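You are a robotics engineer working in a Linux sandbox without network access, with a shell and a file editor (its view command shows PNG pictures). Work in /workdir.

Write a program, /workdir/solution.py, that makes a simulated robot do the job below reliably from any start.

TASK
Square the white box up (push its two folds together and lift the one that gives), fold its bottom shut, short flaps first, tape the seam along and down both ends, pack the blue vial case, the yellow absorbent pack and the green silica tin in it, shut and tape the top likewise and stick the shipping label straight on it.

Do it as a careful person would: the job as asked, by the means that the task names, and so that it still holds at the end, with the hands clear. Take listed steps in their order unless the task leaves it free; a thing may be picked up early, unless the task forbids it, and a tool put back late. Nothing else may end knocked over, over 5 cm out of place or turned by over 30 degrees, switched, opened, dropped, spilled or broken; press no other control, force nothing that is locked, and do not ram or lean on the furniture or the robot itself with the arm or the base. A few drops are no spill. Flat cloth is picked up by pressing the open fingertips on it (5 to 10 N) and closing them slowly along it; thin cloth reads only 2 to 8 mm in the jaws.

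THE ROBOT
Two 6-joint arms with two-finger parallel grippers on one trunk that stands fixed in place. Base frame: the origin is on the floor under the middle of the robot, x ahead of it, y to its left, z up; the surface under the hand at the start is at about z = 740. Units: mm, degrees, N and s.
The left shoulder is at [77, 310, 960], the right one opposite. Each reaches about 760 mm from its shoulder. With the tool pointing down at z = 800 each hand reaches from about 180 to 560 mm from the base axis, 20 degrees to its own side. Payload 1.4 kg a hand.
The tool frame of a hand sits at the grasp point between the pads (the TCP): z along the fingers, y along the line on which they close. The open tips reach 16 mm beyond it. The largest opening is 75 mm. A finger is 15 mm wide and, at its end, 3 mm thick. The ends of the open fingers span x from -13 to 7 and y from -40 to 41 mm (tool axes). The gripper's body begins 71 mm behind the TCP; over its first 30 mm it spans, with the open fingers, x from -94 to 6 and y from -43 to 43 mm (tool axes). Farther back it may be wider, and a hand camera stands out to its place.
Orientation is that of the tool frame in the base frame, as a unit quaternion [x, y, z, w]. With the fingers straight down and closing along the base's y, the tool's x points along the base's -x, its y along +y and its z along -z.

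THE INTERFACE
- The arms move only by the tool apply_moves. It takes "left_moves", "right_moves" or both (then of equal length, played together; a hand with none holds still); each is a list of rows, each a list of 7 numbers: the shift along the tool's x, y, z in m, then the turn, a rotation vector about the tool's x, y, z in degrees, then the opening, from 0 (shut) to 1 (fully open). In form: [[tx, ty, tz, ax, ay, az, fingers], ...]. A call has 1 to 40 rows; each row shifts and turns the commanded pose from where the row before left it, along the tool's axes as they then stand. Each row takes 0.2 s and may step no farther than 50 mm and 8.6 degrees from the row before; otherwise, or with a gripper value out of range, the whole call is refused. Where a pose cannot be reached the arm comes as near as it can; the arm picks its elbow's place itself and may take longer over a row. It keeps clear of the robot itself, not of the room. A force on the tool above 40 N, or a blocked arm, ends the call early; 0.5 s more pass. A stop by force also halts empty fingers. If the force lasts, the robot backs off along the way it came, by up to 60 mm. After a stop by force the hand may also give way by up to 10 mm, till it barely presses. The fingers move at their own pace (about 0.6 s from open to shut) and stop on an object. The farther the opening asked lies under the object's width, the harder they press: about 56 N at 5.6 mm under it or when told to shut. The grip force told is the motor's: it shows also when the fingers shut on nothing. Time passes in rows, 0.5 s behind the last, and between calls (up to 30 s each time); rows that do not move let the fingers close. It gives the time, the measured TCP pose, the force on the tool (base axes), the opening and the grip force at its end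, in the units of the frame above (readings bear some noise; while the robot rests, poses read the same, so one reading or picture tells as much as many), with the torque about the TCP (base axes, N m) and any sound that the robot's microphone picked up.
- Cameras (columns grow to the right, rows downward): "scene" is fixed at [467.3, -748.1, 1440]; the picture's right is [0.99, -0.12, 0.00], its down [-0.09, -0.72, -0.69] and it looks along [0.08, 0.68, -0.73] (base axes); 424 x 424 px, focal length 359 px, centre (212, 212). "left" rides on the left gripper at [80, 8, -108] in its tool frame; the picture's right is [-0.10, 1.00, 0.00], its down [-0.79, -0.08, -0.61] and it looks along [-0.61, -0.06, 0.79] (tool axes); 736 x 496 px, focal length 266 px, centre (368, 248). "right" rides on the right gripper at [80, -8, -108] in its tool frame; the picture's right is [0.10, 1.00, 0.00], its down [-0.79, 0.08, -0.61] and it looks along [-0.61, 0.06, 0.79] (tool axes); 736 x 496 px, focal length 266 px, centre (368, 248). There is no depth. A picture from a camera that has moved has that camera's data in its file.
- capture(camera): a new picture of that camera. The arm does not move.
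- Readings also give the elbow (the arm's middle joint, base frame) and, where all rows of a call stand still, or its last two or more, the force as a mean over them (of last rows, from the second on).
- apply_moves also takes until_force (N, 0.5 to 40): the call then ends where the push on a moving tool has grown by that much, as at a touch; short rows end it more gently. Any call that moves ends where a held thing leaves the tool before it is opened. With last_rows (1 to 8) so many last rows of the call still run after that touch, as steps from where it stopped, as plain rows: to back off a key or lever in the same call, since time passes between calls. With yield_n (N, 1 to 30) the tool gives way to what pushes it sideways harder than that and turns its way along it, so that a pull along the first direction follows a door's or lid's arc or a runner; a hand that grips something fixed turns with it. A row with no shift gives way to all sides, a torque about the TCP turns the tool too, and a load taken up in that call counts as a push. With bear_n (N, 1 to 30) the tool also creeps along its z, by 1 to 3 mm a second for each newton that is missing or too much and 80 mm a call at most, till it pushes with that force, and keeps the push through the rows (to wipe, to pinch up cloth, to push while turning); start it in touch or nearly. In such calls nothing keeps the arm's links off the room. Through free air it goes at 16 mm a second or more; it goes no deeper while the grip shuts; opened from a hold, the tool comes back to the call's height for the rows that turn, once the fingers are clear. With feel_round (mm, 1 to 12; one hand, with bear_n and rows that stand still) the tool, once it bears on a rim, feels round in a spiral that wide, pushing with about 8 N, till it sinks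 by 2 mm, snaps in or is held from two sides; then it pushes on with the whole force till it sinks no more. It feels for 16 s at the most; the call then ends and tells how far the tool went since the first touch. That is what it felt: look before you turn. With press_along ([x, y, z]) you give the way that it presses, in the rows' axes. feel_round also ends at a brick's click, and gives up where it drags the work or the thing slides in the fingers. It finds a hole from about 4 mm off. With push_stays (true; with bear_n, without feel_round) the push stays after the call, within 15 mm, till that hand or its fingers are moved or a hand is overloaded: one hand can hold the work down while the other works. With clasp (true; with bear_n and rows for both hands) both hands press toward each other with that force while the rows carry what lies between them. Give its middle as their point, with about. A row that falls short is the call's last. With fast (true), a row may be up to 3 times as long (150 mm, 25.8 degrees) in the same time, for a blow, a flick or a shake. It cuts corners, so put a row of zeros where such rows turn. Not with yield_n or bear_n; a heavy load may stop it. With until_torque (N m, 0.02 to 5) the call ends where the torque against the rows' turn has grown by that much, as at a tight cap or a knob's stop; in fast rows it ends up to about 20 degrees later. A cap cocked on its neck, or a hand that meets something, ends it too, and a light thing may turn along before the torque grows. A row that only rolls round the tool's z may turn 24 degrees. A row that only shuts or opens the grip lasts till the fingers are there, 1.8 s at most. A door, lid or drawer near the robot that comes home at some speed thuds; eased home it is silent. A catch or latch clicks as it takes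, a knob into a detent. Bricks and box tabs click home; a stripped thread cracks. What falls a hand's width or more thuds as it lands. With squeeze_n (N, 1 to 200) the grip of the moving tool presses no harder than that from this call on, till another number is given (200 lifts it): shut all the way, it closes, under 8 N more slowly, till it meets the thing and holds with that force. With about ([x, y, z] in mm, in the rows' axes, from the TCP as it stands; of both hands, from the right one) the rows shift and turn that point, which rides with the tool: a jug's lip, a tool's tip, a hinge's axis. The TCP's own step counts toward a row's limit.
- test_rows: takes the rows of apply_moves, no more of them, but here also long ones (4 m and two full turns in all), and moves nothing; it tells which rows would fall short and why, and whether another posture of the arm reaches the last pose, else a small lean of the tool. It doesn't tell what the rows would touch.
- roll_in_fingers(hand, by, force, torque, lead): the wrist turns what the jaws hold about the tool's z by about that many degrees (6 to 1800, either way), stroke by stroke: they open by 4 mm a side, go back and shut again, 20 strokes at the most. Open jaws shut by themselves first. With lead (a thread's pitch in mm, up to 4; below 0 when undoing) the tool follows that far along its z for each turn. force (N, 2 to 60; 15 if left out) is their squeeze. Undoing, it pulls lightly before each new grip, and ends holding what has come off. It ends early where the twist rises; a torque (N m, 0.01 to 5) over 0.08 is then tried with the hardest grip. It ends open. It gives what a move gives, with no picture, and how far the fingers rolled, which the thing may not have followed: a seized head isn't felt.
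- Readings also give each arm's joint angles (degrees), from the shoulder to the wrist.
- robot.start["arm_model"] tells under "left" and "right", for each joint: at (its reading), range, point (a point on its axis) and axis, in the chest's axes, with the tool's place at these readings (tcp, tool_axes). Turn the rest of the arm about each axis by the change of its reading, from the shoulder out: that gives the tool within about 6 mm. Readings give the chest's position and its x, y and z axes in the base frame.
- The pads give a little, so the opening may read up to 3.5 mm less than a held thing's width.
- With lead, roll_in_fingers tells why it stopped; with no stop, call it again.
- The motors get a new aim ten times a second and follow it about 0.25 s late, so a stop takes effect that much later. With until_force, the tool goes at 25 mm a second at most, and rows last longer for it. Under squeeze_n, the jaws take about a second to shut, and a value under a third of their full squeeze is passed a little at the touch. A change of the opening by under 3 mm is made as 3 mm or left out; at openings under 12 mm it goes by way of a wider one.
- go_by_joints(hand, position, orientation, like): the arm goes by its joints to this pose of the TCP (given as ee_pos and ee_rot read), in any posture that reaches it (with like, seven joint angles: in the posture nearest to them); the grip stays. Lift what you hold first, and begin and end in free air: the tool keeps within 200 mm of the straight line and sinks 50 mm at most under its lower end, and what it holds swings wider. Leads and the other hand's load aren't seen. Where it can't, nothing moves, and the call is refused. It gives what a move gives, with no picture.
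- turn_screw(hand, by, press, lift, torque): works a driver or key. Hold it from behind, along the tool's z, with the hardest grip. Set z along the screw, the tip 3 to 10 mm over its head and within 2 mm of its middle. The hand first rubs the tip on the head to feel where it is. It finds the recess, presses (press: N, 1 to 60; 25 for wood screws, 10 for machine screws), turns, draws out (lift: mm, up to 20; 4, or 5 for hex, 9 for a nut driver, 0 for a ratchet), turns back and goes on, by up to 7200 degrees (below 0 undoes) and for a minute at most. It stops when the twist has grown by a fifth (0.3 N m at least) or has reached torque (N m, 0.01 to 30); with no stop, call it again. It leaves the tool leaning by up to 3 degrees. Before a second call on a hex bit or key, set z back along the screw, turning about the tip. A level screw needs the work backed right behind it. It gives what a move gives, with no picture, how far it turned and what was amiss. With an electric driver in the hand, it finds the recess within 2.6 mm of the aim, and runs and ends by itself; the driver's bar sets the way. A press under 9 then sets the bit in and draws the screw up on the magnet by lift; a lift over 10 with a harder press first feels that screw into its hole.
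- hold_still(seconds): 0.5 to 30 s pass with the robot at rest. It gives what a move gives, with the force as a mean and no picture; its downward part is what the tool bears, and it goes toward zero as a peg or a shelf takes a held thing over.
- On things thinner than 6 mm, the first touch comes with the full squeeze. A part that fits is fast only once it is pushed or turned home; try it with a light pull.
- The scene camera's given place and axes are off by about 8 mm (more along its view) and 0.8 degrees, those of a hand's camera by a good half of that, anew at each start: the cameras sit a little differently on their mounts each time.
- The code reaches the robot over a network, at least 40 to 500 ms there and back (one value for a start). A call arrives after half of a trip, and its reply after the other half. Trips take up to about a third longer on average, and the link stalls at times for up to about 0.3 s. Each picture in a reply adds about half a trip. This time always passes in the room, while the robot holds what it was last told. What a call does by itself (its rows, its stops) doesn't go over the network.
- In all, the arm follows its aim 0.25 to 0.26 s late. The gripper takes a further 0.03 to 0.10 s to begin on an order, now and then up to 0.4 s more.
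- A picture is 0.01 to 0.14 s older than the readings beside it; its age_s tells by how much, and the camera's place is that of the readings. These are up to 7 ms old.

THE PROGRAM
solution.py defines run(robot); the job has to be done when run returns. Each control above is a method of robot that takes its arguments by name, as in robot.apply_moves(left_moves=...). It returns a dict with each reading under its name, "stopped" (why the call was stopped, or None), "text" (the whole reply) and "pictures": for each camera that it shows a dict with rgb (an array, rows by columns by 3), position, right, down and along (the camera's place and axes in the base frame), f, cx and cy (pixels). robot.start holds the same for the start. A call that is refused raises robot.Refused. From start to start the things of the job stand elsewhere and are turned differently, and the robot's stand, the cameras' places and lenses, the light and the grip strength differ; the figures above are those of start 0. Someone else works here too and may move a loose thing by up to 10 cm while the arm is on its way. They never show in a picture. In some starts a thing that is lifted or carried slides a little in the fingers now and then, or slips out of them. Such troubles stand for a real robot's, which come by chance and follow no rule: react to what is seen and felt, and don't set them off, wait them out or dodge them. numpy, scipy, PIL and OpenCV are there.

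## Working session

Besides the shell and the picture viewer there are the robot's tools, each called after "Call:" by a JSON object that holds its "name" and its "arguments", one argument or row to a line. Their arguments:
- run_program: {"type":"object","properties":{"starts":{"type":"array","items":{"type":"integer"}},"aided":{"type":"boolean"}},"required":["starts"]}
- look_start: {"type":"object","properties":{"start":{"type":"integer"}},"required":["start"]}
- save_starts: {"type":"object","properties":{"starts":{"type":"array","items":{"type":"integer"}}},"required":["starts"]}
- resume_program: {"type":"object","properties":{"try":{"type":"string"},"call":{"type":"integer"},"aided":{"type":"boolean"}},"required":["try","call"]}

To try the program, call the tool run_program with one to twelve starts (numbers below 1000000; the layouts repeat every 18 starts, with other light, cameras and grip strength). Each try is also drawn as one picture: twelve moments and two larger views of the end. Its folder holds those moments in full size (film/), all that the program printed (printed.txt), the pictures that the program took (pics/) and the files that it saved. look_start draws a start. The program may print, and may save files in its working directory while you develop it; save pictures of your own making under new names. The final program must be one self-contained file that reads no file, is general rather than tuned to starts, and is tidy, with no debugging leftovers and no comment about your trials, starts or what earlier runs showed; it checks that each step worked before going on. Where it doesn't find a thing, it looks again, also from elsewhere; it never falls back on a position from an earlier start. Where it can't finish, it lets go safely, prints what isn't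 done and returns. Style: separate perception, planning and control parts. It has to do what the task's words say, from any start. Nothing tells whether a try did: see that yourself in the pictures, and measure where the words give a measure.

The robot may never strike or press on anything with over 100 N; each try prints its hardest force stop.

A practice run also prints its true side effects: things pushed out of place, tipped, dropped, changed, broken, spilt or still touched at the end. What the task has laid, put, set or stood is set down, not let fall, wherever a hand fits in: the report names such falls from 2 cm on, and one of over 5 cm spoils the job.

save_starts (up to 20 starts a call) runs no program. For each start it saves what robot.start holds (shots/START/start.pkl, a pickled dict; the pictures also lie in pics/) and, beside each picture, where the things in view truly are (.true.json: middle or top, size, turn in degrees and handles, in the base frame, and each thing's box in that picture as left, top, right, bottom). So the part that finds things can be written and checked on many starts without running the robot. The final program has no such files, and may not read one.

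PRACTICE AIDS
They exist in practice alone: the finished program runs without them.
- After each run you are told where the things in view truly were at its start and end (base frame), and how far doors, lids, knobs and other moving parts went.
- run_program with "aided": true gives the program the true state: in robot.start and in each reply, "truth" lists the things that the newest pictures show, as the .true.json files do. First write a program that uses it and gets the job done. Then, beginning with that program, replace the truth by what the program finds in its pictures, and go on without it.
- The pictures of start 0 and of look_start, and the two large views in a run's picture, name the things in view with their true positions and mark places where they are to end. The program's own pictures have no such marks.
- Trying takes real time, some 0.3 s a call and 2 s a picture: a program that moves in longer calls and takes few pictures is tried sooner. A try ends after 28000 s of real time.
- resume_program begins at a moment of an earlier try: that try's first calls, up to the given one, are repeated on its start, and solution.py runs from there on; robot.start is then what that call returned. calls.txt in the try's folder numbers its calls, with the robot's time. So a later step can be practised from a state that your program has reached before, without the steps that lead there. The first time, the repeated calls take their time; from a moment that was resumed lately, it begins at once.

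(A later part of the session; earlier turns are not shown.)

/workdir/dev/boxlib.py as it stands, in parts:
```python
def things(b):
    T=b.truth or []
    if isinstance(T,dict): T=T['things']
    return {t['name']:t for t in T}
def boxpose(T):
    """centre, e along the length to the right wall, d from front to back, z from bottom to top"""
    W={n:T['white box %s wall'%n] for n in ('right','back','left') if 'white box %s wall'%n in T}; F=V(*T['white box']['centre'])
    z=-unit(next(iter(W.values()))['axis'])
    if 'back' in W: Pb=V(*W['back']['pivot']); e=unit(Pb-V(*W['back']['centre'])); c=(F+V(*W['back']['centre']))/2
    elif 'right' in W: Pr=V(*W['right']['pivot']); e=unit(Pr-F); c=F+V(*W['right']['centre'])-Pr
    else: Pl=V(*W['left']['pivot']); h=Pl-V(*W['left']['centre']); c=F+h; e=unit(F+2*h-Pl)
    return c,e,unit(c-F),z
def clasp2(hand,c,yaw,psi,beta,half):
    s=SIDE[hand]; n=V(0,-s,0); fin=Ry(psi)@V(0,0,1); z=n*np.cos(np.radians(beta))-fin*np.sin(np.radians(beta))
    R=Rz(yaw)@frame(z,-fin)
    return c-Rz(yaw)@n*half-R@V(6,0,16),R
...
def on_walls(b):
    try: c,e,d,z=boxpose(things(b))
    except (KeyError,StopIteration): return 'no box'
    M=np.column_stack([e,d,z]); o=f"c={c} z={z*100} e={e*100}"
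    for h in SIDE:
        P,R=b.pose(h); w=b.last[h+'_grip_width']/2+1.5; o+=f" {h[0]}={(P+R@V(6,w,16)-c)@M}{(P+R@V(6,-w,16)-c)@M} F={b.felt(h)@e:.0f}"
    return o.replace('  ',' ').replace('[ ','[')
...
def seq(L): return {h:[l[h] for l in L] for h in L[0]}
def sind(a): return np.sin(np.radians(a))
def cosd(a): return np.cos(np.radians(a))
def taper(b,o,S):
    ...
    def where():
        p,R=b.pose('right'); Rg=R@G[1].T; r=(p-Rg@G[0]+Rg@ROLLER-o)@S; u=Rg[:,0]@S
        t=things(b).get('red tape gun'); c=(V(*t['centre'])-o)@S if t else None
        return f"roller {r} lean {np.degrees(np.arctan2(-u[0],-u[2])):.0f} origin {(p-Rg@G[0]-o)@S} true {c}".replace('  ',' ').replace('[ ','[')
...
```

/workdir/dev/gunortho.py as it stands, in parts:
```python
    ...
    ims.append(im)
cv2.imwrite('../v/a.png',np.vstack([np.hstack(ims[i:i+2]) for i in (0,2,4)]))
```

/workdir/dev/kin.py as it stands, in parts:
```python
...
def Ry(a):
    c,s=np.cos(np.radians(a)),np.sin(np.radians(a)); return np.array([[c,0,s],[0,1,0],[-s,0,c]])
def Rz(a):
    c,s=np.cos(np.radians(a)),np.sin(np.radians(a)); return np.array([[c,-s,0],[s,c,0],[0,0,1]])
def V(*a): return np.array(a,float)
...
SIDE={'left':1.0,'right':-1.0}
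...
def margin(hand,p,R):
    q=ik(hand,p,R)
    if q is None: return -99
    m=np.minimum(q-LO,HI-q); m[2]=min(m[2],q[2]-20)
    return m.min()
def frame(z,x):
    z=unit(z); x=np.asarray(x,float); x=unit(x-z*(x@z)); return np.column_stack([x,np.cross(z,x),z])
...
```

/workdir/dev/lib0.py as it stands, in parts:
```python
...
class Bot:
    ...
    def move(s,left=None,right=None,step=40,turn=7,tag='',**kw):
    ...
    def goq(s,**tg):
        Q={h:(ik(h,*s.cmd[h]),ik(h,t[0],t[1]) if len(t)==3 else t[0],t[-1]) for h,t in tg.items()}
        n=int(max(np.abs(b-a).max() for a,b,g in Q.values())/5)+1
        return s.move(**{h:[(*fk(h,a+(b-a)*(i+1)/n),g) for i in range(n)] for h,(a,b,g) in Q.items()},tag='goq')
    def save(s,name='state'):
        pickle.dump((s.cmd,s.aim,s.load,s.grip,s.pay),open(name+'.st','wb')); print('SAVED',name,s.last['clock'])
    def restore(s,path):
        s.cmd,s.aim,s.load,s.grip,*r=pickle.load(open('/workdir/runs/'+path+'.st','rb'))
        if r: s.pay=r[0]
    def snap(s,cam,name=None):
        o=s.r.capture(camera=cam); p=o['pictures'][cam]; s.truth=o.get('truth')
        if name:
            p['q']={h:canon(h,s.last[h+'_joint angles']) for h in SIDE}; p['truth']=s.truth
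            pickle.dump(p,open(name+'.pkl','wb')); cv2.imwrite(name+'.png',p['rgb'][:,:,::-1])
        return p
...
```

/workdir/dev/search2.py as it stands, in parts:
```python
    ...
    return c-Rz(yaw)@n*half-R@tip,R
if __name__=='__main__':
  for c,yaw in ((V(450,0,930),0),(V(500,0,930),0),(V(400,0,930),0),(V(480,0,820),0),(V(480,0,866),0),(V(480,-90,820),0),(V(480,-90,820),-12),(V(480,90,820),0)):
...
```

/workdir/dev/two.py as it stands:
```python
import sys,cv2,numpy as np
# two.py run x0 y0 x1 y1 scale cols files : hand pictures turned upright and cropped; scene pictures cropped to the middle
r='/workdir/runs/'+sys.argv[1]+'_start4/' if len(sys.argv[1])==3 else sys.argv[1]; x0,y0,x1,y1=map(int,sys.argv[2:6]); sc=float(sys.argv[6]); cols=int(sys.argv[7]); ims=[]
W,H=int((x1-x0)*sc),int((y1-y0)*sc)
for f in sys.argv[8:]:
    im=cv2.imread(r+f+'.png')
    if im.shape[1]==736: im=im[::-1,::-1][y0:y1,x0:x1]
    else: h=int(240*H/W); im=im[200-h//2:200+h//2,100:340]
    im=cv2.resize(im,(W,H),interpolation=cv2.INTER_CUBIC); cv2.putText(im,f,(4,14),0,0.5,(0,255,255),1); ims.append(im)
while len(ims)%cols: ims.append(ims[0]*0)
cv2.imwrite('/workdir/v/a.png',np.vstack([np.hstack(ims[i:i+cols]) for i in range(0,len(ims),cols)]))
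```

Call:
{"name": "resume_program", "arguments": {
  "try": "runs/051_start4",
  "call": 217,
  "aided": true
}}

```text
start 4: the program ran to its end; ended at 372 s after 23 calls; force stops 0; side effects: parcel right is still touched; parcel left is still touched; picture: runs/052_start4/film.png
truly, at the start (base frame, mm): white box middle [495.0, -25.0, 742.0], turned -90.0 degrees; blue vial case middle [490.0, 277.0, 759.0], turned 91.0 degrees; white box inside top [450.0, -25.0, 818.0], turned -90.0 degrees; yellow absorbent pack middle [490.0, 149.0, 755.0], turned -100.0 degrees; green silica tin middle [400.0, -365.0, 758.0], turned -90.0 degrees; shipping label middle [615.0, 240.0, 815.0], turned -90.0 degrees; white box back bottom flap middle [406.0, -175.0, 751.0], turned to 0.0 degrees (shut 90.0, open 0.0); white box right bottom flap middle [410.0, -210.0, 744.0], turned to -0.0 degrees (shut 90.0, open 0.0); white box front bottom flap middle [406.0, -25.0, 742.0], turned to 0.0 degrees (shut 90.0, open 0.0); white box left bottom flap middle [410.0, 10.0, 748.0], turned to 0.0 degrees (shut 90.0, open 0.0); white box back wall middle [495.0, -175.0, 751.0], turned to 178.0 degrees (shut 90.0, open 0.0); white box left wall middle [495.0, 10.0, 748.0], turned to 2.0 degrees (shut 90.0, open 0.0); white box right wall middle [495.0, -210.0, 744.0], turned to 2.0 degrees (shut 90.0, open 0.0); label feeder middle [641.0, 240.0, 777.0], turned -90.0 degrees; white box left top flap middle [580.0, 10.0, 748.0], turned to 0.0 degrees (shut 90.0, open 0.0); white box back top flap middle [584.0, -175.0, 751.0], turned to 0.0 degrees (shut 90.0, open 0.0)
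truly, at the end (base frame, mm): white box middle [311.0, 6.0, 864.0], turned -89.0 degrees; blue vial case middle [490.0, 277.0, 759.0], turned 91.0 degrees; white box inside top [387.0, 9.0, 911.0], turned -89.0 degrees; yellow absorbent pack middle [490.0, 178.0, 755.0], turned -90.0 degrees; green silica tin middle [400.0, -365.0, 758.0], turned -90.0 degrees; shipping label middle [615.0, 240.0, 815.0], turned -90.0 degrees; white box right bottom flap middle [390.0, -67.0, 915.0], turned to 89.9 degrees (shut 90.0, open 0.0); white box left wall middle [386.0, 117.0, 864.0], turned to 88.0 degrees (shut 90.0, open 0.0); white box right wall middle [391.0, -106.0, 868.0], turned to 88.0 degrees (shut 90.0, open 0.0); white box back bottom flap middle [426.0, 5.0, 918.0], turned to 90.2 degrees (shut 90.0, open 0.0); white box left top flap middle [388.0, 116.0, 779.0], turned to 0.0 degrees (shut 90.0, open 0.0); white box right top flap middle [393.0, -108.0, 784.0], turned to -0.0 degrees (shut 90.0, open 0.0); white box front bottom flap middle [348.0, 8.0, 916.0], turned to 90.0 degrees (shut 90.0, open 0.0); white box back wall middle [465.0, 5.0, 868.0], turned to 92.0 degrees (shut 90.0, open 0.0); white box back top flap middle [467.0, 3.0, 780.0], turned to 0.7 degrees (shut 90.0, open 0.0); white box front top flap middle [314.0, 5.0, 776.0], turned to -0.1 degrees (shut 90.0, open 0.0)
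truly, parts that move: white box back bottom flap turns from 90 (shut) to 0 (open) degrees: 0 at the start, 0 to 90.3 on the way, 90.2 at the end; white box right bottom flap turns from 90 (shut) to 0 (open) degrees: -0 at the start, -0 to 90 on the way, 89.9 at the end; white box front bottom flap turns from 90 (shut) to 0 (open) degrees: 0 at the start, 0 to 90.1 on the way, 90 at the end; white box left bottom flap turns from 90 (shut) to 0 (open) degrees: 0 at the start, 0 to 0 on the way, 0 at the end; white box back wall turns from 90 (shut) to 0 (open) degrees: 178 at the start, 91.9 to 178 on the way, 92 at the end; white box left wall turns from 90 (shut) to 0 (open) degrees: 2 at the start, 2 to 88.1 on the way, 88 at the end; white box right wall turns from 90 (shut) to 0 (open) degrees: 2 at the start, 2 to 88.1 on the way, 88 at the end; white box left top flap turns from 90 (shut) to 0 (open) degrees: 0 at the start, 0 to 0 on the way, 0 at the end
c=[425.  7. 907.5] z=[-1.  -0. -100.] e=[ 0.9 -100.   0. ] l=[-110.5  13.1 -34.9][-111.  -19.5  36.1] F=11 r=[112.8 -18.7 31.6][113.3 13.7 -38.8] F=-1 12.8 -13.2
c=[425.5  7. 907. ] z=[-8.  -1. -99.7] e=[ 0.9 -100.   0.9] l=[-110.4  13.1 -36. ][-111.4 -19.5  34.8] F=10 r=[112.6 -18.5 31.2][113.6 13. -39.6] F=-0 13.1 -12.9
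c=[425.  8. 906.5] z=[-15.  -1. -98.9] e=[ 0. -100.   0.9] l=[-110.6  13.1 -36.1][-111.5 -19.5  34.8] F=10 r=[113.5 -17.5 31.1][113.6 14.1 -39.6] F=1 11.2 -10.6
c=[425.  7. 905.5] z=[-21.  -1. -97.8] e=[ 0. -100.   1.8] l=[-110.7  12.9 -36.4][-112.  -19.7  34.3] F=6 r=[112.2 -17.9 29.3][113.  13.4 -41.3] F=-0 11.7 -10.9
c=[425.  7. 904.5] z=[-28. -1. -96.] e=[ 0. -100.   0.9] l=[-111.1  13.1 -36.8][-111.9 -19.6  34. ] F=4 r=[112.7 -18.2 29.5][113.  13.3 -41.2] F=0 10.3 -11.0
c=[388.  7. 866.] z=[ 3.  -1. -100.] e=[ 0. -100.   1.8] l=[-110.3  64.3 -68.6][-111.6  8.3 -14.5] F=6 r=[112.7 11. -18. ][113.7 66.5 -71.6] F=1 12.3 -12.9
c=[388.  7. 866.] z=[ 3.  -1. -100.] e=[ 0. -100.   0.9] l=[-110.5  66.9 -68. ][-111.4  7.  -18.3] F=6 r=[113.6  8.9 -21.2][114.1 68.7 -70. ] F=-5 10.4 -10.2
c=[388.  6.5 865. ] z=[ 3.  -1. -100.] e=[ 0. -100.   0.9] l=[-110.5  68.4 -66.6][-111.3  4.5 -22.2] F=6 r=[113.1  7.2 -24.4][113.3 71.2 -67.8] F=-6 12.3 -14.3
c=[388.5  6.5 865. ] z=[ 3.  -1. -100.] e=[ 0.9 -100.   0.9] l=[-110.  73.  -59.3][-111.3  2.  -27.3] F=6 r=[113.2  3.4 -29.6][113.8 73.6 -61.9] F=-6 11.4 -12.1
c=[388.  5.5 866. ] z=[3.  -2. -99.9] e=[ 0. -100.   1.8] l=[-111.  75.2 -52.5][-111.9  -0.3 -33.3] F=8 r=[112.8  0.3 -34.1][112.8 75.4 -52.8] F=-9 11.1 -11.6
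SAVED state 371.8
```

```bash
cd /workdir/dev; cat > e11.py <<'EOF'
def run(robot):
    b=Bot(robot); b.restore('051_start4/yawed'); b.verbose=False; up=V(0,0,1)
    c=V(423,4,866)
    def cl(c,psi,gap,F=0): return {h:(*clasp2(h,c,0,psi,25,114+gap),1.0,V(0,-SIDE[h]*F,0)) for h in SIDE}
    def see():
        b.snap('scene'); print(on_walls(b)[:60],b.last['left_force'],b.last['right_force'])
    b.goq(**{h:w[:3] for h,w in cl(c,-65,30).items()})
    b.move(**cl(c,-65,0),step=5); b.move(**cl(c,-65,0,14))
    for z in (45,70,95):
        b.move(**cl(c+V(0,0,z),-65,0,14),step=6); see()
    b.move(**cl(c+V(0,0,45),-65,0,14),step=6); see()
    for psi in (-52,-50,-49,-48,-47,-46,-45):
        b.move(**cl(c+V(0,0,45),psi,0,14),turn=2); see(); print('   ',b.last['left_joint angles'],b.last['right_joint angles'])
        b.snap('left','l%d'%-psi)
    b.save()
EOF
./mk boxlib.py e11.py; python3 dry.py 051_start4/s05
```

```text
dry ok
```

Call:
{"name": "resume_program", "arguments": {
  "try": "runs/051_start4",
  "call": 217,
  "aided": true
}}

```text
start 4: the program ran to its end; ended at 376 s after 32 calls; force stops 0; side effects: parcel right is still touched; parcel left is still touched; picture: runs/053_start4/film.png
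truly, at the start (base frame, mm): white box middle [495.0, -25.0, 742.0], turned -90.0 degrees; blue vial case middle [490.0, 277.0, 759.0], turned 91.0 degrees; white box inside top [450.0, -25.0, 818.0], turned -90.0 degrees; yellow absorbent pack middle [490.0, 149.0, 755.0], turned -100.0 degrees; green silica tin middle [400.0, -365.0, 758.0], turned -90.0 degrees; shipping label middle [615.0, 240.0, 815.0], turned -90.0 degrees; white box back bottom flap middle [406.0, -175.0, 751.0], turned to 0.0 degrees (shut 90.0, open 0.0); white box right bottom flap middle [410.0, -210.0, 744.0], turned to -0.0 degrees (shut 90.0, open 0.0); white box front bottom flap middle [406.0, -25.0, 742.0], turned to 0.0 degrees (shut 90.0, open 0.0); white box left bottom flap middle [410.0, 10.0, 748.0], turned to 0.0 degrees (shut 90.0, open 0.0); white box back wall middle [495.0, -175.0, 751.0], turned to 178.0 degrees (shut 90.0, open 0.0); white box left wall middle [495.0, 10.0, 748.0], turned to 2.0 degrees (shut 90.0, open 0.0); white box right wall middle [495.0, -210.0, 744.0], turned to 2.0 degrees (shut 90.0, open 0.0); label feeder middle [641.0, 240.0, 777.0], turned -90.0 degrees; white box left top flap middle [580.0, 10.0, 748.0], turned to 0.0 degrees (shut 90.0, open 0.0); white box back top flap middle [584.0, -175.0, 751.0], turned to 0.0 degrees (shut 90.0, open 0.0)
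truly, at the end (base frame, mm): white box middle [363.0, 11.0, 935.0], turned -89.0 degrees; white box inside top [451.0, 12.0, 929.0], turned -89.0 degrees; green silica tin middle [400.0, -365.0, 758.0], turned -90.0 degrees; shipping label middle [615.0, 240.0, 815.0], turned -90.0 degrees; white box left wall middle [425.0, 119.0, 887.0], turned to 88.0 degrees (shut 90.0, open 0.0); white box right wall middle [428.0, -104.0, 896.0], turned to 88.0 degrees (shut 90.0, open 0.0); white box left bottom flap middle [449.0, 83.0, 926.0], turned to 94.5 degrees (shut 90.0, open 0.0); white box right bottom flap middle [455.0, -64.0, 933.0], turned to 89.9 degrees (shut 90.0, open 0.0); white box right top flap middle [381.0, -108.0, 826.0], turned to -0.0 degrees (shut 90.0, open 0.0); white box left top flap middle [377.0, 116.0, 817.0], turned to 0.0 degrees (shut 90.0, open 0.0); white box front bottom flap middle [423.0, 13.0, 955.0], turned to 90.0 degrees (shut 90.0, open 0.0); white box back bottom flap middle [487.0, 7.0, 912.0], turned to 90.2 degrees (shut 90.0, open 0.0); white box back wall middle [490.0, 4.0, 849.0], turned to 92.0 degrees (shut 90.0, open 0.0); white box front top flap middle [313.0, 7.0, 861.0], turned to -0.3 degrees (shut 90.0, open 0.0); white box back top flap middle [440.0, 1.0, 776.0], turned to 1.2 degrees (shut 90.0, open 0.0); label feeder middle [641.0, 240.0, 777.0], turned -90.0 degrees
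truly, parts that move: white box back bottom flap turns from 90 (shut) to 0 (open) degrees: 0 at the start, 0 to 90.2 on the way, 90.2 at the end; white box right bottom flap turns from 90 (shut) to 0 (open) degrees: -0 at the start, -0 to 89.9 on the way, 89.9 at the end; white box front bottom flap turns from 90 (shut) to 0 (open) degrees: 0 at the start, 0 to 90 on the way, 90 at the end; white box left bottom flap turns from 90 (shut) to 0 (open) degrees: 0 at the start, 0 to 94.7 on the way, 94.5 at the end; white box back wall turns from 90 (shut) to 0 (open) degrees: 178 at the start, 91.9 to 178 on the way, 92 at the end; white box left wall turns from 90 (shut) to 0 (open) degrees: 2 at the start, 2 to 88.1 on the way, 88 at the end; white box right wall turns from 90 (shut) to 0 (open) degrees: 2 at the start, 2 to 88.1 on the way, 88 at the end; white box left top flap turns from 90 (shut) to 0 (open) degrees: 0 at the start, 0 to 0 on the way, 0 at the end
c=[425.5  7.5 907.5] z=[-2.  -1. -100.] e=[ 0.9 -100.   1.8] [-0.6, 12.2, -3.1] [1.0, -12.8, -3.8]
c=[425.5  8. 932. ] z=[-1.  -1. -100.] e=[ 0.9 -100.   0.9]  [0.4, 13.0, -3.8] [-0.7, -10.9, -3.0]
c=[425.5  7.5 956.5] z=[-1.  -1. -100.] e=[ 0.9 -100.   0.9] [0.3, 12.0, -3.4] [-1.3, -11.8, -2.7]
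c=[425.  7.5 908. ] z=[-1.  -1. -100.] e=[ 0.9 -100.   0.9]  [1.3, 12.1, 1.3] [-0.1, -12.7, 1.4]
c=[424.5  8. 906.5] z=[-23.1 -1. -97.3] e=[ 0.9 -100.   1.8] [0.5, 10.7, -2.8] [-0.8, -10.4, -2.6]
    [8.3, 6.5, 0.0, 150.4, -38.0, 32.4, -85.3] [10.5, 7.2, 0.0, 148.8, -37.8, 33.3, -81.2]
c=[425.  8. 906.5] z=[-25.9 -1. -96.6] e=[ 0. -100.   0.9] l [-0.7, 10.7, -1.1] [-2.0, -11.1, -2.5]
    [8.3, 5.9, 0.0, 149.0, -34.0, 32.2, -85.2] [10.3, 6.6, 0.0, 147.4, -33.9, 33.0, -80.9]
c=[424.5  8.5 906. ] z=[-28. -1. -96.] e=[ 0. -100.   0.9] l [-0.3, 10.8, -4.2] [-1.1, -10.2, -3.7]
    [8.2, 5.8, 0.0, 148.2, -32.0, 32.0, -85.0] [10.3, 6.4, 0.0, 146.4, -31.5, 32.7, -80.8]
c=[425.  8. 892.] z=[-50.9 -5. -85.9] e=[1.8 -99.9  4.5] l=[ [-0.8, 11.0, -3.0] [-0.7, -9.9, -1.4]
    [8.1, 5.6, 0.0, 147.4, -30.3, 31.8, -85.0] [10.2, 6.4, 0.0, 146.3, -31.2, 32.6, -80.4]
c=[426.5  7.5 892. ] z=[-54.  -4. -84.1] e=[0. -99.9  4.6] l [-0.5, 10.6, -2.1] [2.9, -11.9, -1.1]
    [8.1, 5.4, 0.0, 146.9, -29.2, 31.7, -84.8] [10.1, 6.1, 0.0, 145.2, -28.6, 32.4, -80.2]
c=[426.5  7.5 892. ] z=[-54.  -4. -84.1] e=[0. -99.9  5.4] l [-1.3, 9.8, -2.6] [0.5, -10.6, -2.7]
    [8.0, 5.3, 0.0, 146.3, -27.7, 31.5, -84.6] [10.1, 6.0, 0.0, 144.9, -27.9, 32.4, -80.0]
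c=[426.5  7.5 891.5] z=[-55.9 -4. -82.8] e=[0. -99.9  4.5] l [-0.2, 10.9, -2.7] [-0.6, -10.6, -2.3]
    [8.0, 5.3, 0.0, 145.7, -26.4, 31.5, -84.5] [10.1, 5.9, 0.0, 144.4, -26.8, 32.3, -79.5]
SAVED state 375.2
```

```bash
cd /workdir/dev; python3 two.py 053 200 100 540 420 1.5 3 l52 l49 l48; python3 - <<'EOF'
import cv2,numpy as np,glob
a=cv2.imread('/workdir/v/a.png'); f=sorted(glob.glob('/workdir/runs/053_start4/film/*'))
b=cv2.imread(f[-1]); print(b.shape); b=cv2.resize(b,None,fx=600/b.shape[0],fy=600/b.shape[0]); o=np.zeros((a.shape[0]+600,a.shape[1],3),np.uint8); o[:a.shape[0]]=a; o[a.shape[0]:,:b.shape[1]]=b[:,:a.shape[1]]
cv2.imwrite('/workdir/v/a.png',o)
EOF
```

```text
(400, 640, 3)
```

View /workdir/v/a.png

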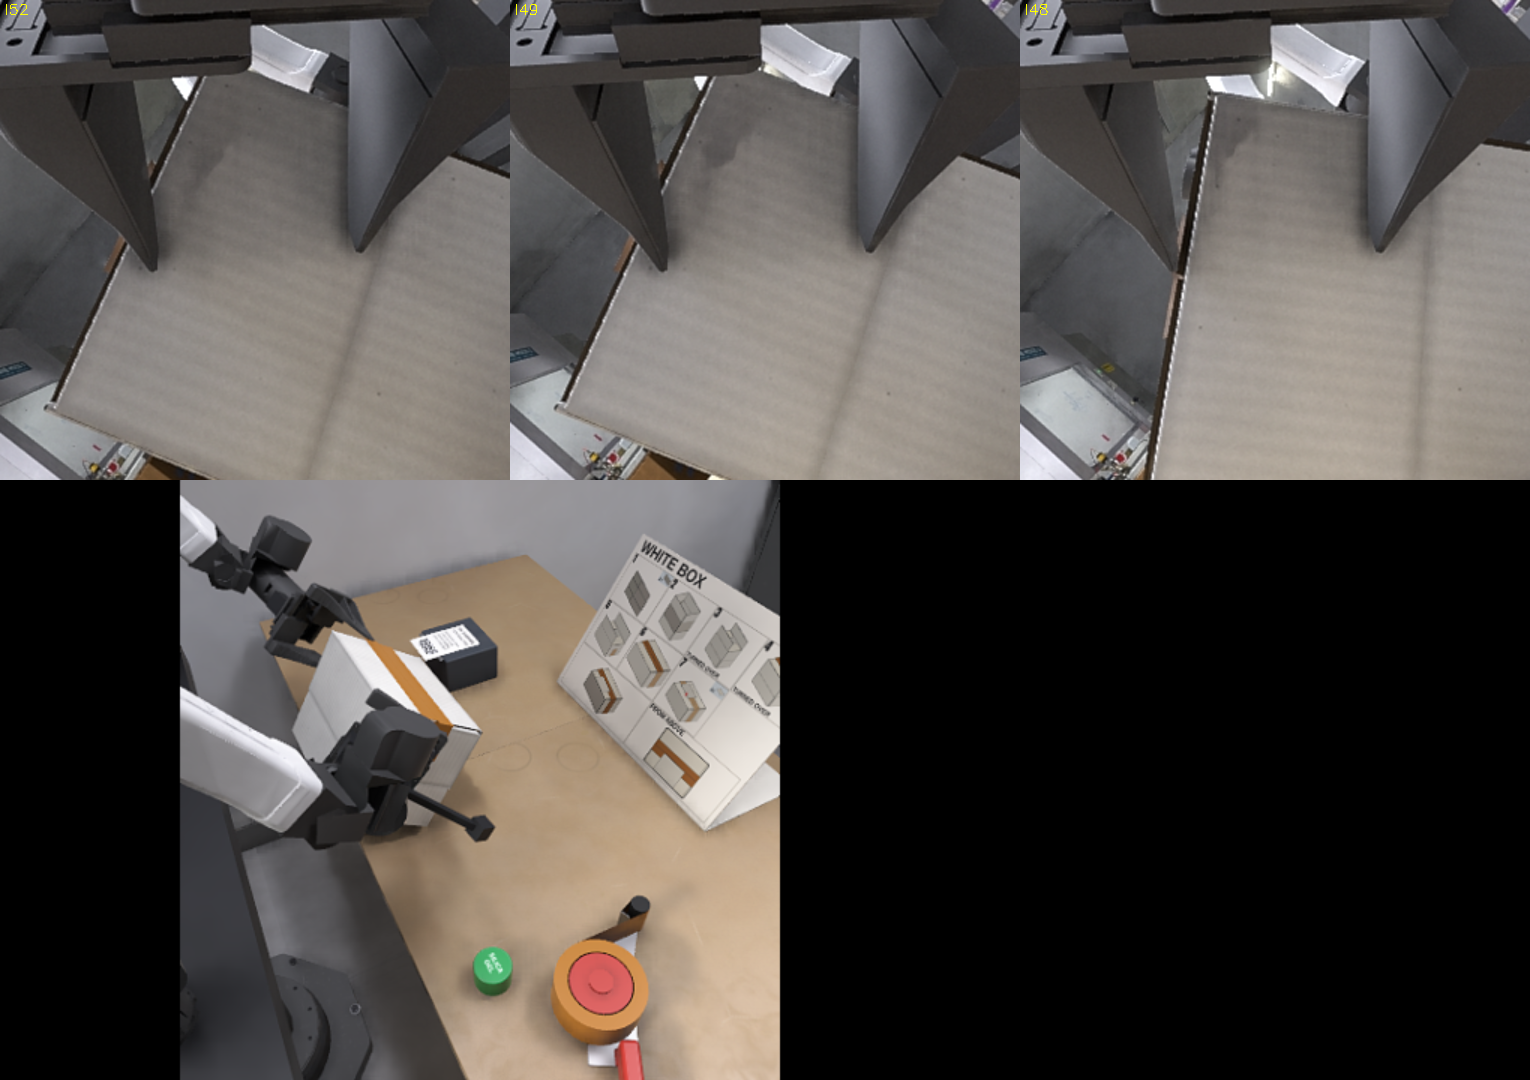

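```bash
cd /workdir/dev; cat > e11.py <<'EOF'
def run(robot):
    b=Bot(robot); b.restore('051_start4/yawed'); b.verbose=False; up=V(0,0,1)
    def pose():
        b.snap('scene'); c,e,d,z=boxpose(things(b)); return c,np.degrees(np.arctan2(e[1],e[0]))+90,np.degrees(np.arctan2(-z[0],-z[2]))
    for name,beta,p0,kw in (('b17',17,-60,{}),('b35',35,-70,{}),('direct',25,-30,{}),('builtin',25,-65,dict(clasp=True,bear_n=12))):
        c,yaw,t=pose(); F=0 if kw else 14
        def cl(c,psi,gap,F=0,yaw=0): return {h:(*clasp2(h,c,yaw,psi,beta,114+gap),1.0,V(0,-SIDE[h]*F,0)) for h in SIDE}
        b.move(**cl(c,p0,30,0,yaw),step=15)
        b.move(**cl(c,p0,0,0,yaw),step=5); b.move(**cl(c,p0,0,F,yaw),**kw)
        c=V(430,0,866); b.move(**cl(c+up*12,p0,0,F),step=4,**kw); o=[]; c1,_,t=pose(); o.append((0,round(c1[2]-878),round(t)))
        for a in range(8,57,8):
            h=max(126*cosd(a)+79*sind(a)-126,0)+12
            b.move(**cl(c+up*h,p0+a,0,F),turn=2,step=4,**kw); c1,_,t=pose(); o.append((p0+a,round(c1[2]-866-h),round(t-a)))
            if abs(t-a)>7 or c1[2]<866+h-9: break
        print(name,o)
        b.move(**seq([cl(c+up*(max(126*cosd(x)+79*sind(x)-126,0)+8),p0+x,0,F) for x in np.linspace(a,0,8)]+[cl(c,p0,0,F)]),**kw)
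        b.move(**cl(c,p0,35),step=8)
EOF
./mk boxlib.py e11.py; python3 dry.py 051_start4/s05
```

```text
['324: b.move(**cl(c,p0,0,0,yaw),step=5); b.move(**cl(c,p0,0,F,yaw),**kw)', '202: a,A=prev[h]; c,C=prev[h]=s.toraw(h,p0+(p-p0)*i/n,R0@Rot.from_rotvec(rv*i/n).as_matrix(),f0+(f-f0)*i/n)'] ValueError('LIMIT left [-10.6  29.4 163.6 -88.1  44.3  89.1] at [407.9 150.  870.8]')
```

Call:
{"name": "resume_program", "arguments": {
  "try": "runs/051_start4",
  "call": 217,
  "aided": true
}}

```text
start 4: the program crashed; ended at 372 s after 21 calls; force stops 0; side effects: none; picture: runs/054_start4/film.png
truly, at the start (base frame, mm): white box middle [495.0, -25.0, 742.0], turned -90.0 degrees; blue vial case middle [490.0, 277.0, 759.0], turned 91.0 degrees; white box inside top [450.0, -25.0, 818.0], turned -90.0 degrees; yellow absorbent pack middle [490.0, 149.0, 755.0], turned -100.0 degrees; green silica tin middle [400.0, -365.0, 758.0], turned -90.0 degrees; shipping label middle [615.0, 240.0, 815.0], turned -90.0 degrees; white box back bottom flap middle [406.0, -175.0, 751.0], turned to 0.0 degrees (shut 90.0, open 0.0); white box right bottom flap middle [410.0, -210.0, 744.0], turned to -0.0 degrees (shut 90.0, open 0.0); white box front bottom flap middle [406.0, -25.0, 742.0], turned to 0.0 degrees (shut 90.0, open 0.0); white box left bottom flap middle [410.0, 10.0, 748.0], turned to 0.0 degrees (shut 90.0, open 0.0); white box back wall middle [495.0, -175.0, 751.0], turned to 178.0 degrees (shut 90.0, open 0.0); white box left wall middle [495.0, 10.0, 748.0], turned to 2.0 degrees (shut 90.0, open 0.0); white box right wall middle [495.0, -210.0, 744.0], turned to 2.0 degrees (shut 90.0, open 0.0); label feeder middle [641.0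, 240.0, 777.0], turned -90.0 degrees; white box left top flap middle [580.0, 10.0, 748.0], turned to 0.0 degrees (shut 90.0, open 0.0); white box back top flap middle [584.0, -175.0, 751.0], turned to 0.0 degrees (shut 90.0, open 0.0)
truly, at the end (base frame, mm): white box middle [419.0, 3.0, 895.0], turned -92.0 degrees; blue vial case middle [490.0, 277.0, 759.0], turned 91.0 degrees; yellow absorbent pack middle [490.0, 178.0, 755.0], turned -90.0 degrees; green silica tin middle [400.0, -365.0, 758.0], turned -90.0 degrees; shipping label middle [615.0, 240.0, 815.0], turned -90.0 degrees; white box left wall middle [422.0, 113.0, 818.0], turned to 88.0 degrees (shut 90.0, open 0.0); white box right wall middle [416.0, -111.0, 819.0], turned to 88.0 degrees (shut 90.0, open 0.0); white box left top flap middle [337.0, 114.0, 818.0], turned to 1.3 degrees (shut 90.0, open 0.0); white box left bottom flap middle [466.0, 73.0, 820.0], turned to 93.3 degrees (shut 90.0, open 0.0); white box right top flap middle [331.0, -109.0, 819.0], turned to -0.2 degrees (shut 90.0, open 0.0); white box right bottom flap middle [464.0, -74.0, 817.0], turned to 89.9 degrees (shut 90.0, open 0.0); white box front bottom flap middle [470.0, 2.0, 857.0], turned to 90.0 degrees (shut 90.0, open 0.0); white box front top flap middle [330.0, 6.0, 895.0], turned to 0.2 degrees (shut 90.0, open 0.0); white box back bottom flap middle [470.0, -3.0, 780.0], turned to 90.2 degrees (shut 90.0, open 0.0); white box back wall middle [419.0, -2.0, 742.0], turned to 92.0 degrees (shut 90.0, open 0.0); white box back top flap middle [330.0, 1.0, 743.0], turned to 1.3 degrees (shut 90.0, open 0.0)
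truly, parts that move: white box back bottom flap turns from 90 (shut) to 0 (open) degrees: 0 at the start, 0 to 90.2 on the way, 90.2 at the end; white box right bottom flap turns from 90 (shut) to 0 (open) degrees: -0 at the start, -0 to 89.9 on the way, 89.9 at the end; white box front bottom flap turns from 90 (shut) to 0 (open) degrees: 0 at the start, 0 to 90 on the way, 90 at the end; white box left bottom flap turns from 90 (shut) to 0 (open) degrees: 0 at the start, 0 to 94.7 on the way, 93.3 at the end; white box back wall turns from 90 (shut) to 0 (open) degrees: 178 at the start, 91.9 to 178 on the way, 92 at the end; white box left wall turns from 90 (shut) to 0 (open) degrees: 2 at the start, 2 to 88.1 on the way, 88 at the end; white box right wall turns from 90 (shut) to 0 (open) degrees: 2 at the start, 2 to 88.1 on the way, 88 at the end; white box left top flap turns from 90 (shut) to 0 (open) degrees: 0 at the start, 0 to 1.3 on the way, 1.3 at the end
b17 [(0, -2, 1), (-52, -4, 1), (-44, -5, 2), (-36, -7, 2), (-28, -8, 3), (-20, -8, 4), (-12, -14, 5)]
Traceback (most recent call last):
  File "solution.py", line 323, in run
    b.move(**cl(c,p0,30,0,yaw),step=15)
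    ~~~~~~^^^^^^^^^^^^^^^^^^^^^^^^^^^^^
  File "solution.py", line 202, in move
    a,A=prev[h]; c,C=prev[h]=s.toraw(h,p0+(p-p0)*i/n,R0@Rot.from_rotvec(rv*i/n).as_matrix(),f0+(f-f0)*i/n)
                             ~~~~~~~^^^^^^^^^^^^^^^^^^^^^^^^^^^^^^^^^^^^^^^^^^^^^^^^^^^^^^^^^^^^^^^^^^^^^^
  File "solution.py", line 177, in toraw
    if ((q<LO).any() or (q>HI).any()) : raise ValueError(f'LIMIT {h} {q} at {p}')
                                        ^^^^^^^^^^^^^^^^^^^^^^^^^^^^^^^^^^^^^^^^^
ValueError: LIMIT left [ -5.2  40.8 157.9 -90.   55.6  91.2] at [412.7 156.5 835.3]
```

```bash
cd /workdir/dev; cat > layouts.py <<'EOF'
import json,glob,pickle,numpy as np,cv2
from kin import *
def truth(n):
    T={}
    for f in sorted(glob.glob(f'/workdir/shots/{n}/pics/*.true.json')):
        J=json.load(open(f)); J=J['things'] if isinstance(J,dict) else J
        for t in J: T.setdefault(t['name'],t)
    return T
if __name__=='__main__':
    ims=[]; sc=0.3
    for n in range(18):
        T=truth(n); im=np.full((230,400,3),255,np.uint8)
        px=lambda p:(int(200-p[1]*sc),int(230-(p[0]-200)*sc))
        for x in (300,400,500,600,700): cv2.line(im,px((x,-700)),px((x,700)),(225,225,225),1)
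        for y in range(-600,601,200): cv2.line(im,px((200,y)),px((1000,y)),(225,225,225) if y else (150,150,150),1)
        def rect(c,size,yaw,col):
            P=[V(*c[:2])+(Rz(yaw)@V(a*size[0]/2,b*size[1]/2,0))[:2] for a,b in((1,1),(1,-1),(-1,-1),(-1,1))]; cv2.polylines(im,[np.array([px(p) for p in P])],True,col,1,cv2.LINE_AA)
        o=f'{n:2d}'
        for k,col in (('blue vial case',(255,0,0)),('yellow absorbent pack',(0,170,220)),('green silica tin',(0,160,0)),('label feeder',(0,0,0)),('shipping label',(200,0,200)),('red tape gun',(0,0,255)),('box leaflet',(120,120,120)),('white box',(90,90,90))):
            t=T.get(k)
            if not t: o+=f' {k.split()[-1]} -'; continue
            o+=f" {k.split()[-1]} {t['centre'][0]:.0f},{t['centre'][1]:.0f},{t['yaw']:.0f}"
            if k=='white box': rect(V(*t['centre'])+Rz(t['yaw'])@V(75,0,0),(374,252),t['yaw'],col)
            elif k=='box leaflet': rect(t['centre'],(420,200),t['yaw'],col)
            else: rect(t['centre'],t['size'],t['yaw'],col)
        print(o); cv2.putText(im,str(n),(4,16),0,0.6,(0,0,0),1); cv2.rectangle(im,(0,0),(399,229),(0,0,0),1); ims.append(im)
    ims+=[im*0]*2
    cv2.imwrite('../v/a.png',np.vstack([np.hstack(ims[i:i+4]) for i in range(0,20,4)]))
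EOF
python3 layouts.py
```

```text
 0 case 515,113,126 pack 463,281,157 tin 442,-369,-77 feeder - label 638,187,-85 gun - leaflet - box 494,-88,-62
 1 case 455,375,42 pack 450,214,-142 tin 444,-349,-124 feeder - label 738,274,-89 gun - leaflet - box 521,4,-98
 2 case 423,171,1 pack 462,286,118 tin 464,-350,-80 feeder - label 583,311,-76 gun - leaflet - box 479,-13,-67
 3 case 466,339,81 pack 543,507,-157 tin 482,-202,-80 feeder 685,333,-121 label 663,347,-121 gun - leaflet - box 479,126,-80
 4 case 490,277,91 pack 490,149,-100 tin 400,-365,-90 feeder 641,240,-90 label 615,240,-90 gun - leaflet - box 495,-25,-90
 5 case 534,458,82 pack 338,268,180 tin 335,-242,-113 feeder 614,275,-60 label 591,262,-60 gun - leaflet - box -
 6 case 594,175,-166 pack 339,218,116 tin 350,-315,-90 feeder 591,290,-90 label 565,290,-90 gun 479,-396,10 leaflet - box -
 7 case 489,252,105 pack 377,250,-12 tin 418,-256,-96 feeder 636,268,-80 label 611,263,-80 gun - leaflet - box 489,38,-109
 8 case 363,235,-110 pack 465,427,-24 tin 313,-289,-86 feeder 510,263,-72 label 485,254,-72 gun - leaflet - box -
 9 case 522,163,-77 pack 420,164,-8 tin 500,-321,-121 feeder - label 586,293,-76 gun - leaflet - box 469,-30,-100
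10 case 511,359,153 pack 439,251,165 tin 420,-279,-77 feeder - label 726,295,-93 gun - leaflet - box -
11 case 495,439,-166 pack 380,366,-58 tin 520,-168,-86 feeder 652,427,-80 label 627,423,-80 gun - leaflet - box 522,157,-80
12 case 428,196,84 pack 333,262,-173 tin 350,-415,-90 feeder - label 565,190,-90 gun - leaflet - box 445,-75,-90
13 case 506,449,71 pack 381,355,88 tin 397,-228,-85 feeder - label 638,315,-94 gun 578,-275,27 leaflet - box 446,158,-92
14 case 514,340,24 pack 352,200,-90 tin 313,-320,-84 feeder 472,172,-99 label 446,176,-99 gun - leaflet - box 455,-44,-83
15 case 632,219,148 pack 339,291,-93 tin 350,-215,-90 feeder - label 565,390,-90 gun - leaflet - box 445,125,-90
16 case 437,341,-73 pack 385,146,150 tin 390,-367,-58 feeder - label 706,212,-106 gun - leaflet - box -
17 case 435,223,-177 pack 318,228,-69 tin 348,-351,-92 feeder - label 570,182,-77 gun - leaflet - box -
```

View /workdir/v/a.png

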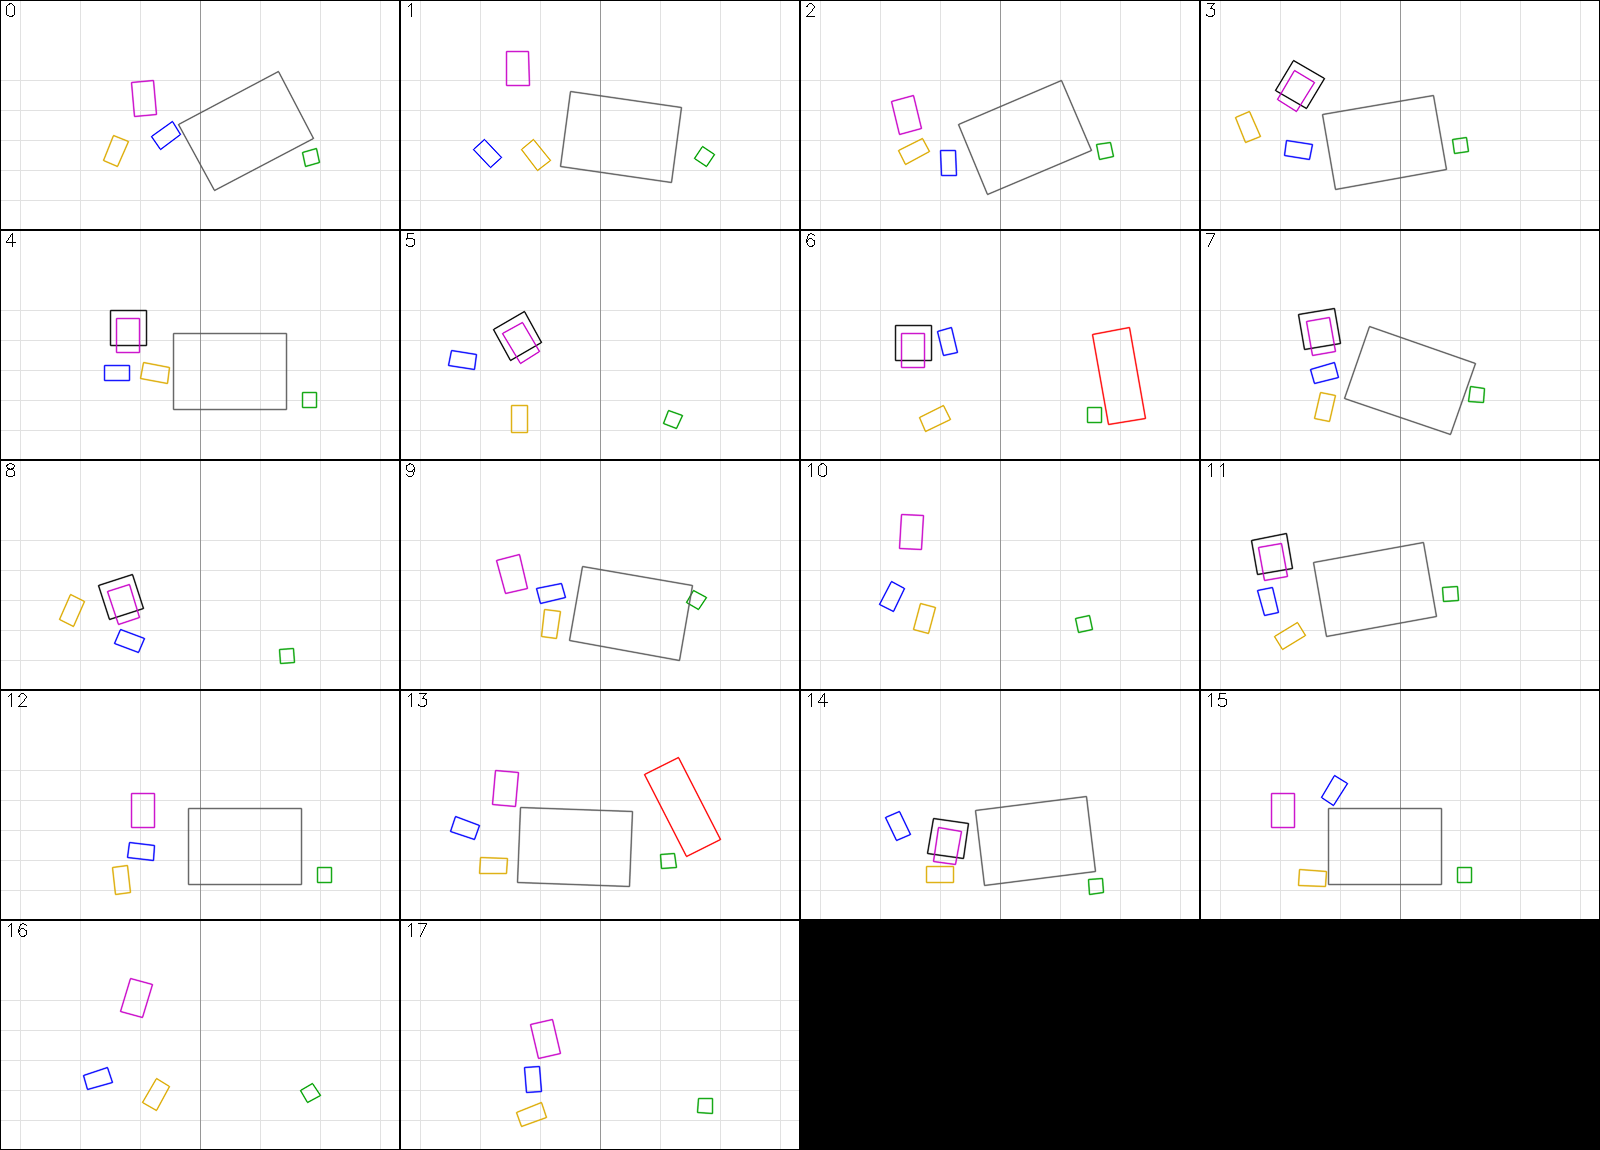

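```bash
cd /workdir/dev; cat > t.py <<'EOF'
for f in ('kin','cam','geo','gunlib'): exec(open(f+'.py').read())
def cl(hand,c,psi,beta,flip):
    s=SIDE[hand]; n=V(0,-s,0); fin=Ry(psi)@V(0,0,1); z=n*np.cos(np.radians(beta))-fin*np.sin(np.radians(beta))
    R=frame(z,fin if flip else -fin); return c-n*114-R@V(6 if flip else -12,0,16),R
for flip in (0,1):
 for beta in (13,):
  for z in (800,820,860,900):
    o=f'flip {flip} b{beta} z{z}: '
    for x in (380,420,460,500,540):
      for y in (0,-80):
        ok=[p for p in range(-130,60,5) if min(margin(h,*cl(h,V(x,y,z),p,beta,flip)) for h in SIDE)>4]
        o+=f' {x},{y}:{ok[0]}..{ok[-1]}' if ok else f' {x},{y}:-'
    print(o)
EOF
python3 t.py
```

```text
flip 0 b13 z800:  380,0:-55..55 380,-80:- 420,0:-60..50 420,-80:- 460,0:-70..40 460,-80:- 500,0:-75..30 500,-80:- 540,0:-85..20 540,-80:-
flip 0 b13 z820:  380,0:-55..55 380,-80:- 420,0:-65..50 420,-80:- 460,0:-70..40 460,-80:- 500,0:-75..30 500,-80:- 540,0:-85..20 540,-80:-
flip 0 b13 z860:  380,0:-65..50 380,-80:- 420,0:-70..45 420,-80:- 460,0:-75..35 460,-80:- 500,0:-80..30 500,-80:- 540,0:-90..20 540,-80:-
flip 0 b13 z900:  380,0:-70..45 380,-80:- 420,0:-75..40 420,-80:- 460,0:-80..35 460,-80:- 500,0:-85..25 500,-80:- 540,0:-95..15 540,-80:-
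flip 1 b13 z800:  380,0:-70..55 380,-80:-50..-45 420,0:-75..55 420,-80:-60..-45 460,0:-85..50 460,-80:-60..-40 500,0:-90..40 500,-80:-60..-35 540,0:-100..30 540,-80:-60..-35
flip 1 b13 z820:  380,0:-70..55 380,-80:-55..-45 420,0:-75..55 420,-80:-60..-45 460,0:-85..50 460,-80:-60..-40 500,0:-90..40 500,-80:-60..-35 540,0:-100..30 540,-80:-60..-35
flip 1 b13 z860:  380,0:-75..55 380,-80:-60..-45 420,0:-80..55 420,-80:-60..-45 460,0:-90..45 460,-80:-60..-40 500,0:-95..35 500,-80:-60..-35 540,0:-105..25 540,-80:-60..-35
flip 1 b13 z900:  380,0:-80..55 380,-80:-60..-45 420,0:-85..50 420,-80:-60..-45 460,0:-90..40 460,-80:-60..-40 500,0:-100..35 500,-80:-60..-35 540,0:-105..25 540,-80:-60..-35
```

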